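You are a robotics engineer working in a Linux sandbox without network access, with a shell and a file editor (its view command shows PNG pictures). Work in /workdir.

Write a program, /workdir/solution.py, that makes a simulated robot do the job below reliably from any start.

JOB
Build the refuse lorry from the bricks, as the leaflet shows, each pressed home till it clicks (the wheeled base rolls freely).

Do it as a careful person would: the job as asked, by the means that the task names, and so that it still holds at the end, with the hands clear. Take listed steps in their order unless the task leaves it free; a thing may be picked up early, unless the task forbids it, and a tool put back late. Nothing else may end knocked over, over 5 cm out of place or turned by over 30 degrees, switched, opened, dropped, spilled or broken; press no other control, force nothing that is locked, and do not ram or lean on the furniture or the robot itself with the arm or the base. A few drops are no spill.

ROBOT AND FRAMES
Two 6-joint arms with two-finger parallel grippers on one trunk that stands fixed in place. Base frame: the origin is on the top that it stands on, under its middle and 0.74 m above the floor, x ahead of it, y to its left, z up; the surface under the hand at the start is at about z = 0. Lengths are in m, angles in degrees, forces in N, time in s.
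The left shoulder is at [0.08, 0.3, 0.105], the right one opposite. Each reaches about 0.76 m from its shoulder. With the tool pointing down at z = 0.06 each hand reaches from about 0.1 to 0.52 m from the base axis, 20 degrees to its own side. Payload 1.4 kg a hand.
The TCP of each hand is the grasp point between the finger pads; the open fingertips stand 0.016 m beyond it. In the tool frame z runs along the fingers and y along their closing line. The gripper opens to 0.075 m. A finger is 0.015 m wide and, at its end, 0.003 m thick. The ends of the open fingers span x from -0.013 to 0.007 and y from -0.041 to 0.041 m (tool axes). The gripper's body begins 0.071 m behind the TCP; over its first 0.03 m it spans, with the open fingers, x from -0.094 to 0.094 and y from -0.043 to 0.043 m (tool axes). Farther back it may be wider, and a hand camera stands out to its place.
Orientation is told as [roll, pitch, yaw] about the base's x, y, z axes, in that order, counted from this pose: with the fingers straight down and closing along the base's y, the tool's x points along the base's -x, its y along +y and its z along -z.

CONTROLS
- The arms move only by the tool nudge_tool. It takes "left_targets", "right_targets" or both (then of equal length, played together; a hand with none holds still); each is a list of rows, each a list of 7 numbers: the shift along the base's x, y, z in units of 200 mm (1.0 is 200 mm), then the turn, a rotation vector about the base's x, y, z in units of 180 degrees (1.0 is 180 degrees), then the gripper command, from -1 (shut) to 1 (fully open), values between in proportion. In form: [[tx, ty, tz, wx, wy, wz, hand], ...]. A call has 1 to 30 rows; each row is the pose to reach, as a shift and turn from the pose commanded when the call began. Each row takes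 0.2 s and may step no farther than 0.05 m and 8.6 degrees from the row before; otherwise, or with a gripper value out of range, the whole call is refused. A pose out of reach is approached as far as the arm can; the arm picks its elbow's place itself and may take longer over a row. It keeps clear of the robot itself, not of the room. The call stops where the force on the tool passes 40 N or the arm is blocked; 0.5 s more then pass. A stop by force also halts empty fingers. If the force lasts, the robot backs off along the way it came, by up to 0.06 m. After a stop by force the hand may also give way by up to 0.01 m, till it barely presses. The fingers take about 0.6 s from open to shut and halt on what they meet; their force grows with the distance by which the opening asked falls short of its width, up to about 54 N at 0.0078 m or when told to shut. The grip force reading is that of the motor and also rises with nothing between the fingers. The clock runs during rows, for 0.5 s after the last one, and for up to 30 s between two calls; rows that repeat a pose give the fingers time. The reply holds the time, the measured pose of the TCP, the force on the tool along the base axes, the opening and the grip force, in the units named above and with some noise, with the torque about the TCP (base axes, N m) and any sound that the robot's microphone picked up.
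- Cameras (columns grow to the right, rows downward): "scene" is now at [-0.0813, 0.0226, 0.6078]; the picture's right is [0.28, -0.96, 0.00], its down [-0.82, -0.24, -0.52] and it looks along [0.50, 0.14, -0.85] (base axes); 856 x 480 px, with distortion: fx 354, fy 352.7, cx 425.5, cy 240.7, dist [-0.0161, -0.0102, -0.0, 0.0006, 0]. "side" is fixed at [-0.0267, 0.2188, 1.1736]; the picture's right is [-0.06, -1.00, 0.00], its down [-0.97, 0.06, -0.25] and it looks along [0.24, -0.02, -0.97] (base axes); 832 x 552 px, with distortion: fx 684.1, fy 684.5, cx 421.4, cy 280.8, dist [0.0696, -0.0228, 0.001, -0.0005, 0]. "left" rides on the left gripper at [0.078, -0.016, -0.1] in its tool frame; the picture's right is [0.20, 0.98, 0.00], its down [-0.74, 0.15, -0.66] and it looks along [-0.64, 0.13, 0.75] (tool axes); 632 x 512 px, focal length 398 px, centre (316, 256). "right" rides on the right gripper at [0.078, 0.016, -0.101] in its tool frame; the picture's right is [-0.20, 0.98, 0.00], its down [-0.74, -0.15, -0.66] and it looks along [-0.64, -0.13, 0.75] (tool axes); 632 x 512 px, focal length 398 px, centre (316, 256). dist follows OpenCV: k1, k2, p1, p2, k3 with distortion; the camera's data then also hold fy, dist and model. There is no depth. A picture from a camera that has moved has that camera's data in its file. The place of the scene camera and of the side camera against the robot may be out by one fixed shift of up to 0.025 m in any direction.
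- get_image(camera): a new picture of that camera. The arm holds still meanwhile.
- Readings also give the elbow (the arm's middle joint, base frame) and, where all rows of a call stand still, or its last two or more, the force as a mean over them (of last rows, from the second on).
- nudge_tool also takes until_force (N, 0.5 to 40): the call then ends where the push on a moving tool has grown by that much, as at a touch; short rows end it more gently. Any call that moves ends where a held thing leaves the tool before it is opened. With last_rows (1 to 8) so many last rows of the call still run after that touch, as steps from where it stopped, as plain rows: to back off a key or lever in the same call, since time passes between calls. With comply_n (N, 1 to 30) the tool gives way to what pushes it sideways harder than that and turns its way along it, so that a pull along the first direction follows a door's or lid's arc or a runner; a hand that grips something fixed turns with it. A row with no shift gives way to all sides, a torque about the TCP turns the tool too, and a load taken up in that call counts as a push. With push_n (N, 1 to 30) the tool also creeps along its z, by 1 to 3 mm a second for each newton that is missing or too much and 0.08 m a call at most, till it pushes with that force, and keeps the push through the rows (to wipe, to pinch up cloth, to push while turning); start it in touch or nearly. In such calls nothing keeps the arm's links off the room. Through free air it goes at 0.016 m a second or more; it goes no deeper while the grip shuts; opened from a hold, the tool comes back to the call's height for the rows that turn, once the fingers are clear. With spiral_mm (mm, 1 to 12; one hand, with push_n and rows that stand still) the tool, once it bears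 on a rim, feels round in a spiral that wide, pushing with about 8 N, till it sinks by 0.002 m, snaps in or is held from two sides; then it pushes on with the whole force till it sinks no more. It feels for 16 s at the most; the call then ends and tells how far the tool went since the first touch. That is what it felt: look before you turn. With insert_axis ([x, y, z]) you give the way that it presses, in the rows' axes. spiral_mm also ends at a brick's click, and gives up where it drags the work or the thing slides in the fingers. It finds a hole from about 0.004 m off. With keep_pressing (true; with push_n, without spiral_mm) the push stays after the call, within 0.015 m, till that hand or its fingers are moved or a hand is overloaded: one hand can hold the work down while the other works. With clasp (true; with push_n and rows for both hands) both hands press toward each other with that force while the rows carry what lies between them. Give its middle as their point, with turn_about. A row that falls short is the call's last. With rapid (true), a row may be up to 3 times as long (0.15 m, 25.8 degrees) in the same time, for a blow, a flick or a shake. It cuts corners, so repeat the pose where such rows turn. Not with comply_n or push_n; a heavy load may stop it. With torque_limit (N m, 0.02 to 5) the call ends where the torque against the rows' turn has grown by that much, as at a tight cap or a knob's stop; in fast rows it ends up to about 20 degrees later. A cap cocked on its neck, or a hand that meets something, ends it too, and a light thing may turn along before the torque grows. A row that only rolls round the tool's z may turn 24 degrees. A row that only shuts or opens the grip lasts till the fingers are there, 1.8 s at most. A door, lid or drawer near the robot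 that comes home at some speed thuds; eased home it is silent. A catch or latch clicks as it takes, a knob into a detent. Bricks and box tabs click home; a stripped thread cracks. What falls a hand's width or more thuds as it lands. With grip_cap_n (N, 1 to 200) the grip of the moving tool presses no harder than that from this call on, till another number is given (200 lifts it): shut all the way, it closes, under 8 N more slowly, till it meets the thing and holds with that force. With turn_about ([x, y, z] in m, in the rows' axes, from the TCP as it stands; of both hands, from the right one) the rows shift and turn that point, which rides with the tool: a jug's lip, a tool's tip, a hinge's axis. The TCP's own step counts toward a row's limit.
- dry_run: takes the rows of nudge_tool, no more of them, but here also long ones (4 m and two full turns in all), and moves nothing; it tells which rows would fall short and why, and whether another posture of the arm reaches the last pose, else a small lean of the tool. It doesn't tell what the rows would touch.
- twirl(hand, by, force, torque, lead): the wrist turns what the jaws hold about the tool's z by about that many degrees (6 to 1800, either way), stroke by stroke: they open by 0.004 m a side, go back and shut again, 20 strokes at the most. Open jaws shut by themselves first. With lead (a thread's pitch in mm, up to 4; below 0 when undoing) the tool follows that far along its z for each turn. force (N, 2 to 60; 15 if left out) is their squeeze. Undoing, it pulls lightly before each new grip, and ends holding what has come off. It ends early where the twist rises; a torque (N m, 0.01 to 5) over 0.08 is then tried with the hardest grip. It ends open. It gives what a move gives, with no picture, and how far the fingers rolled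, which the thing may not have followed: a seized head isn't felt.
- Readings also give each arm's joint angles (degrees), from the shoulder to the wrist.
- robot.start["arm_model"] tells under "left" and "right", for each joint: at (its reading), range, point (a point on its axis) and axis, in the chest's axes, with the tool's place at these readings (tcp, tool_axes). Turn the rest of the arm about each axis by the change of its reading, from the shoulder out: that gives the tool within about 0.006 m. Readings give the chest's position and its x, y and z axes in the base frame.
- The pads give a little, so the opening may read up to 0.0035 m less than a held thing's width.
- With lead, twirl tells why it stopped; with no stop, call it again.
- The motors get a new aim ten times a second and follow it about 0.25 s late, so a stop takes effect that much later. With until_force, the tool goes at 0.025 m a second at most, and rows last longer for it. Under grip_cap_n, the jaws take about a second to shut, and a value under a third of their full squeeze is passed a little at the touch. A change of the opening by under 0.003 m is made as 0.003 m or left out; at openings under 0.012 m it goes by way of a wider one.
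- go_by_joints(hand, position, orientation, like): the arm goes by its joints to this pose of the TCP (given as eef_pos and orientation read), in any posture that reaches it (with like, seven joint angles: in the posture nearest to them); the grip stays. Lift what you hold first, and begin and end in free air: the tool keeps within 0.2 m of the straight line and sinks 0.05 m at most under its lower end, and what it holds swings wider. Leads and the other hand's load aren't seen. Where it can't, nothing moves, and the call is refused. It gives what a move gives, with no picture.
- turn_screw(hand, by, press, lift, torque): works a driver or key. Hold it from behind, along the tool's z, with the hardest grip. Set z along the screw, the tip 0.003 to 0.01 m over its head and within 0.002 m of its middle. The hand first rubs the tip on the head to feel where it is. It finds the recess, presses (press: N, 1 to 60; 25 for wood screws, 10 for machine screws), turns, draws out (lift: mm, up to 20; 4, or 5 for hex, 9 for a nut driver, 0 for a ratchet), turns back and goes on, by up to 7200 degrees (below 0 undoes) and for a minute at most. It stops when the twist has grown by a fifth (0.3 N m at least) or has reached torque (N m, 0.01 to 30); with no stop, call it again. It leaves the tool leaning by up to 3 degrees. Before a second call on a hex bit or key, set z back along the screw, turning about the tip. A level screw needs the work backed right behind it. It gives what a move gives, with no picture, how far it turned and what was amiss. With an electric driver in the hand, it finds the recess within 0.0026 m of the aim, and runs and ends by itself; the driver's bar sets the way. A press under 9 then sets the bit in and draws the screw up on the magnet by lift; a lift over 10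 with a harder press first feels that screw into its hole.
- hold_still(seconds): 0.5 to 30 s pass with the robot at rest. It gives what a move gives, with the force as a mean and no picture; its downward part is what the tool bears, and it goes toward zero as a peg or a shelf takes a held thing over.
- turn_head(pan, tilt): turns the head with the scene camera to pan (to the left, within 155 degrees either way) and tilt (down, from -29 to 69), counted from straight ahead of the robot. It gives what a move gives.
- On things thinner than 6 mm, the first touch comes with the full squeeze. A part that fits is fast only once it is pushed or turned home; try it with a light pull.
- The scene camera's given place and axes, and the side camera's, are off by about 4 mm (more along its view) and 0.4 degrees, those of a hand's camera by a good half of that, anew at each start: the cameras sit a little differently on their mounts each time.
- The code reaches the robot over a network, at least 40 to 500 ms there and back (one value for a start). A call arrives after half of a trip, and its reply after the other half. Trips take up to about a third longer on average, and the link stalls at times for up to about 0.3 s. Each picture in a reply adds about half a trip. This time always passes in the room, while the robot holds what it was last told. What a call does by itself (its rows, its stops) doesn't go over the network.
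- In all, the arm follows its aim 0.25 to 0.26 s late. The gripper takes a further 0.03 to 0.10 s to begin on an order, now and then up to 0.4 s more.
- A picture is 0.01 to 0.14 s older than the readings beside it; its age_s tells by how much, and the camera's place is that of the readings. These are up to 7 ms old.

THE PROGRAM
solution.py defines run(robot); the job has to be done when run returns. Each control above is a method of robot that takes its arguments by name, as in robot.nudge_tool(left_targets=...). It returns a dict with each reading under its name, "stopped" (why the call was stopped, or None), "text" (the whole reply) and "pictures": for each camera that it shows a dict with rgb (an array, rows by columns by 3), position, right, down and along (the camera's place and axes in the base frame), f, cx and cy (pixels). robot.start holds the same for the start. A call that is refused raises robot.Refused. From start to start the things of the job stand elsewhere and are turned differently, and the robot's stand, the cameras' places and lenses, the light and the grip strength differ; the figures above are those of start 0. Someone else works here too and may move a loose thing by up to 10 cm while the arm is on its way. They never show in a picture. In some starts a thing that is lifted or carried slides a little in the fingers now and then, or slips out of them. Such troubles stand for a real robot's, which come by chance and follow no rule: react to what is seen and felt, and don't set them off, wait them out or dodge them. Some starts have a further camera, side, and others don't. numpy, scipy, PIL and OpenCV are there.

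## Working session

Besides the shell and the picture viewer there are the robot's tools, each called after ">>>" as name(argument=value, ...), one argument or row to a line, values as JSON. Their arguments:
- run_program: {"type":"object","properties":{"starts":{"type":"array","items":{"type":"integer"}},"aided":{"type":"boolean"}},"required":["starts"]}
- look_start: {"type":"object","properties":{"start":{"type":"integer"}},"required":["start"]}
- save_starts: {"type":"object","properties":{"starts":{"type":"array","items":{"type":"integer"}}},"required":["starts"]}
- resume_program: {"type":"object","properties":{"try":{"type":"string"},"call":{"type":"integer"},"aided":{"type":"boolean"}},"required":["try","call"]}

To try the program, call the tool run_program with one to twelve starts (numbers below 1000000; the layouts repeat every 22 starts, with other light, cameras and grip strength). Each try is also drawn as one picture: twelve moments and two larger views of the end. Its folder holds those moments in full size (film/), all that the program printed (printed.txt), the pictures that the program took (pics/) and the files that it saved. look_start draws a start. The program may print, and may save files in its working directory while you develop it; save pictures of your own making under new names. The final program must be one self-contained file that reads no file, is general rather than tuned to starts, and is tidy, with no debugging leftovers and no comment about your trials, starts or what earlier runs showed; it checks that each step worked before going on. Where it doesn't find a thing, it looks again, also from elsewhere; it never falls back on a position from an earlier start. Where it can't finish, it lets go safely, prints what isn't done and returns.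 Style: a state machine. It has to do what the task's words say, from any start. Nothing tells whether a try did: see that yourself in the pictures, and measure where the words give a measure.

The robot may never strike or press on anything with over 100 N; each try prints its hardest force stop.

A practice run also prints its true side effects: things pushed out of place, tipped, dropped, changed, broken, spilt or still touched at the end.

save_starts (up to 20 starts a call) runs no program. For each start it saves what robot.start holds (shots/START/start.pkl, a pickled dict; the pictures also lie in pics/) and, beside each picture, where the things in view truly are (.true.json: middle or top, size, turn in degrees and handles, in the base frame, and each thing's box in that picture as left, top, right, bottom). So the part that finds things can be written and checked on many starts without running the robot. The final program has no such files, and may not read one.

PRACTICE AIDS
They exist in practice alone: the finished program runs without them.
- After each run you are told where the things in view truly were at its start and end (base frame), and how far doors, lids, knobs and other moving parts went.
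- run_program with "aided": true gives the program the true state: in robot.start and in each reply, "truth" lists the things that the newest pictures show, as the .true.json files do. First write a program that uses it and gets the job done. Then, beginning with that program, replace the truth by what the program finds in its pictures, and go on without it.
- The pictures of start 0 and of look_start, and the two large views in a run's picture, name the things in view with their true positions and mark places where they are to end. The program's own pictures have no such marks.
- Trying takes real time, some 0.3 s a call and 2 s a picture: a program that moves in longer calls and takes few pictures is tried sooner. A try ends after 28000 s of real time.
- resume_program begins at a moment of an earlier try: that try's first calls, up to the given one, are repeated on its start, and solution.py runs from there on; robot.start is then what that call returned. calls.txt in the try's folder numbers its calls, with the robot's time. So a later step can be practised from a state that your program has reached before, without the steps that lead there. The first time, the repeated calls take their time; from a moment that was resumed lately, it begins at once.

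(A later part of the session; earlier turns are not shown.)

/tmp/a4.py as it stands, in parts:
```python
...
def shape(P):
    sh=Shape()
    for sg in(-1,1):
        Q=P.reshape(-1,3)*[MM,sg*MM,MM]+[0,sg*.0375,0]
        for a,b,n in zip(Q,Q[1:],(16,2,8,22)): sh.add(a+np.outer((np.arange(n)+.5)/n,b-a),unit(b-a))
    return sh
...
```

View /workdir/dev/t.png

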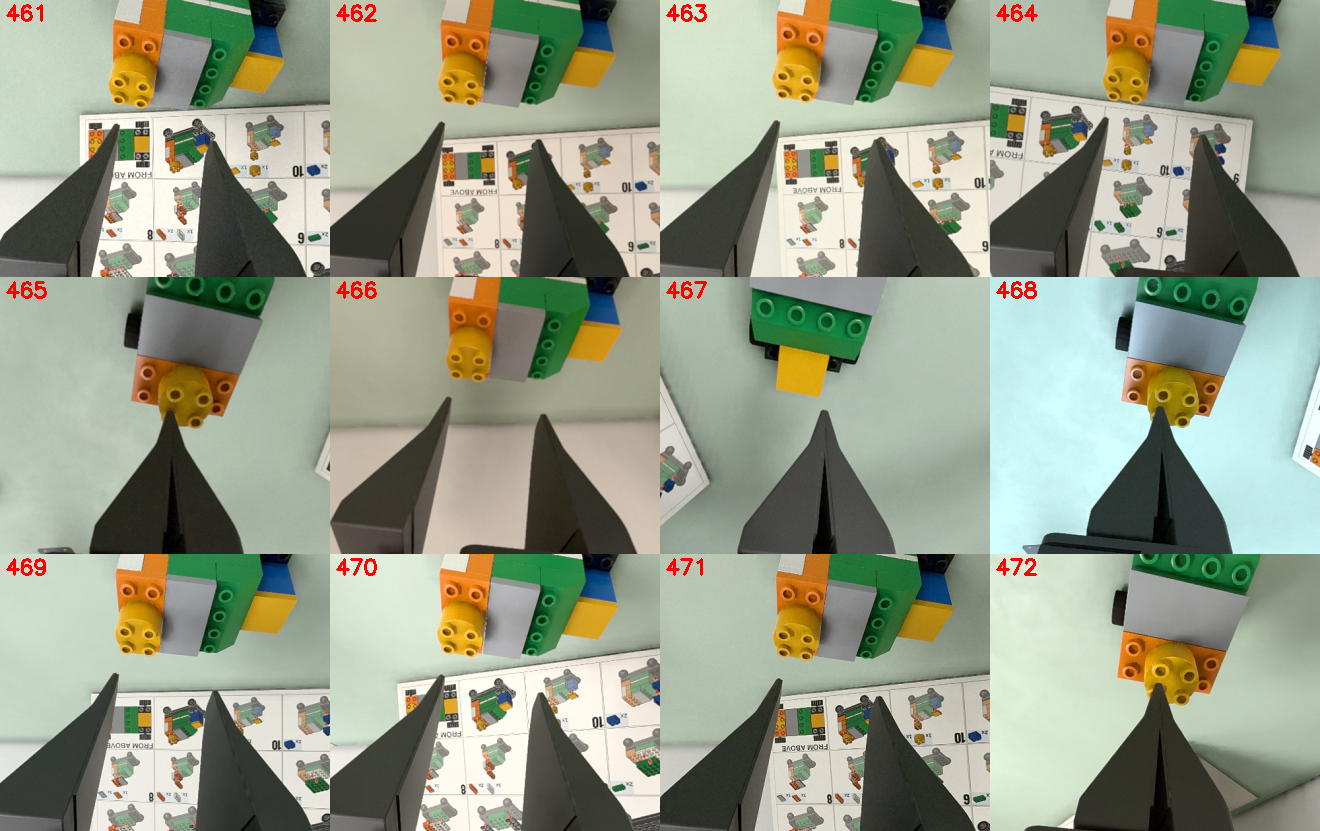

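View /workdir/runs/068_start470/film.png

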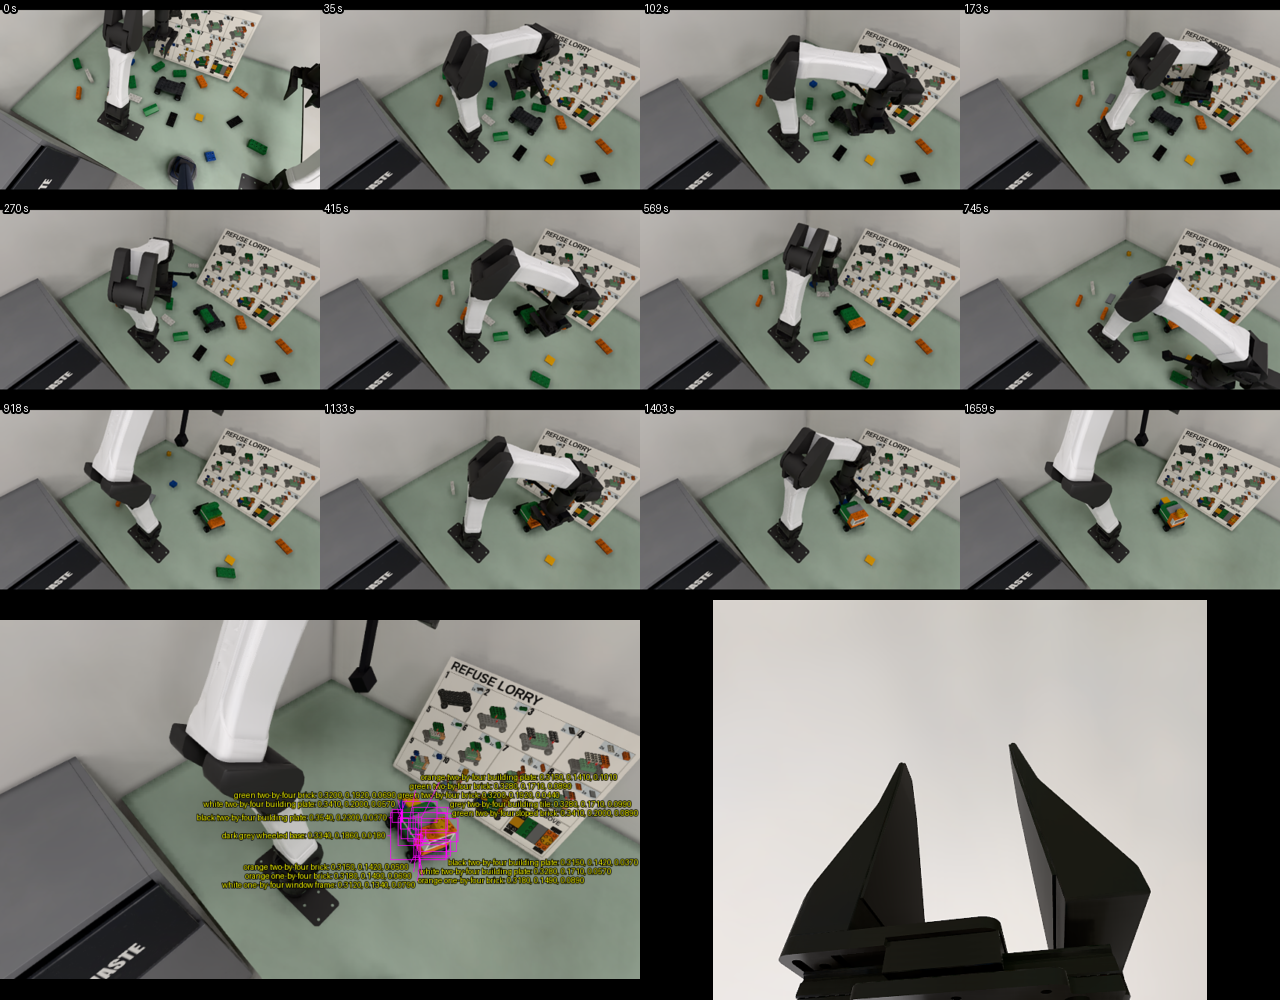

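```bash
cd /workdir && python3 - <<'E'
import glob,cv2,numpy as np
ims=[]
for s in (465,467,468,472):
    f=sorted(glob.glob(f'runs/068_start{s}/film/*.png'))[-1]
    im=cv2.imread(f);h,w=im.shape[:2]
    hsv=cv2.cvtColor(im,cv2.COLOR_BGR2HSV)
    full=cv2.resize(im,(640,360),interpolation=cv2.INTER_AREA)
    m=((hsv[...,1]>170)&(hsv[...,2]>40)).astype(np.float32);m=cv2.blur(m,(45,45));y,x=np.unravel_index(m.argmax(),m.shape)
    r=max(w//14,40);c=im[max(y-r,0):y+r,max(x-r,0):x+r];c=cv2.resize(c,(360,360),interpolation=cv2.INTER_CUBIC)
    t=np.hstack([full,c]);cv2.putText(t,str(s),(5,25),0,0.8,(0,0,255),2);ims.append(t)
cv2.imwrite('dev/t.png',np.vstack([np.hstack(ims[:2]),np.hstack(ims[2:])]))
E
```

```text
(no output)
```

View /workdir/dev/t.png

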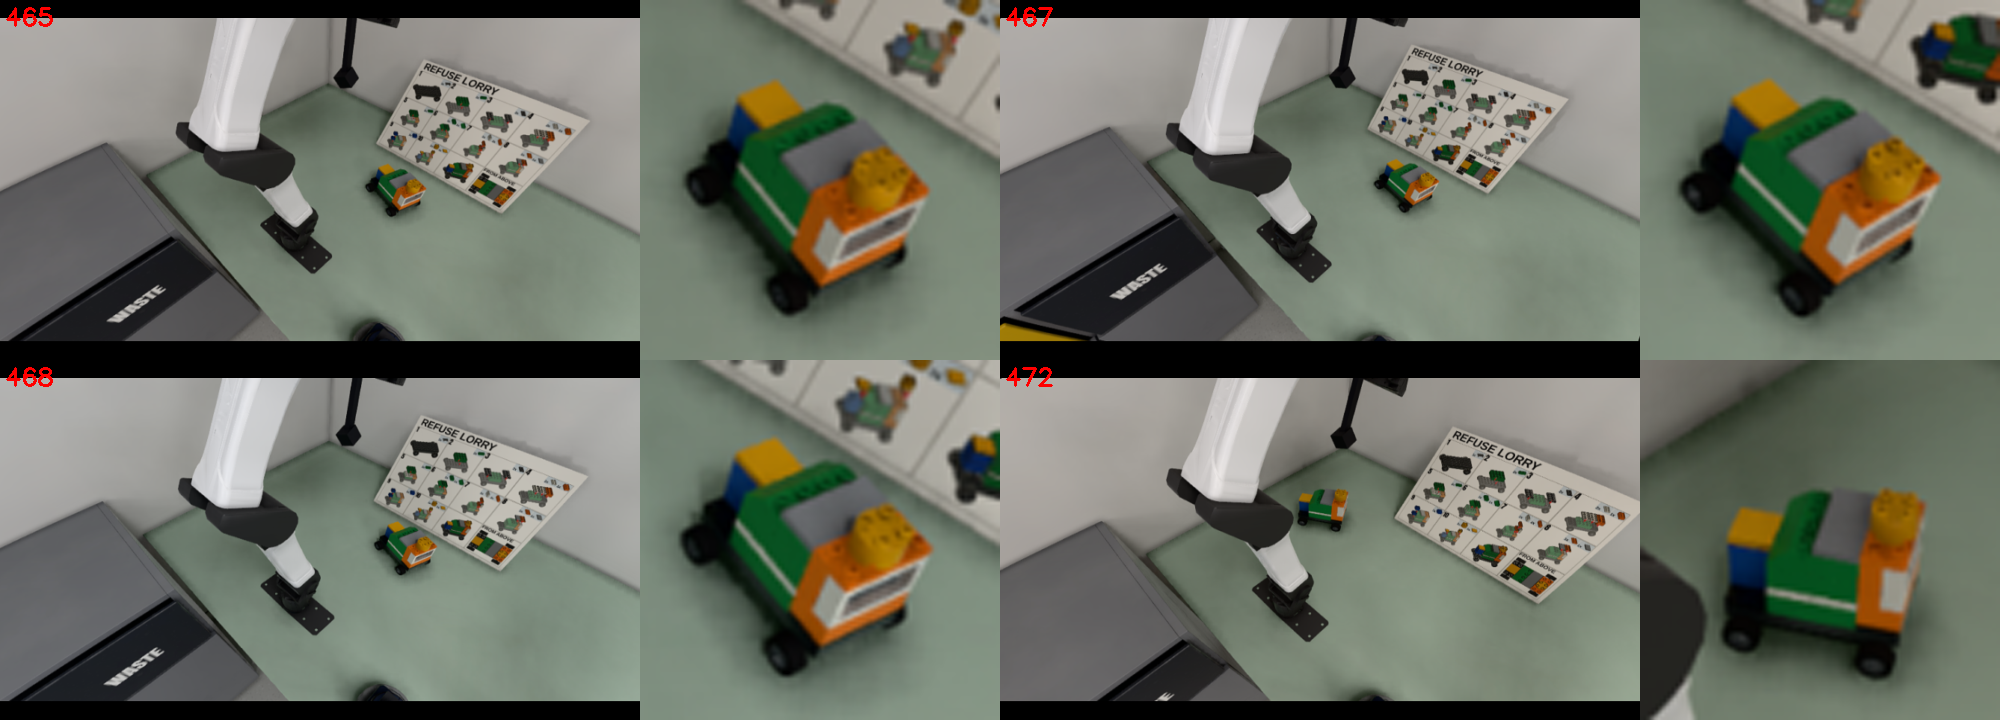

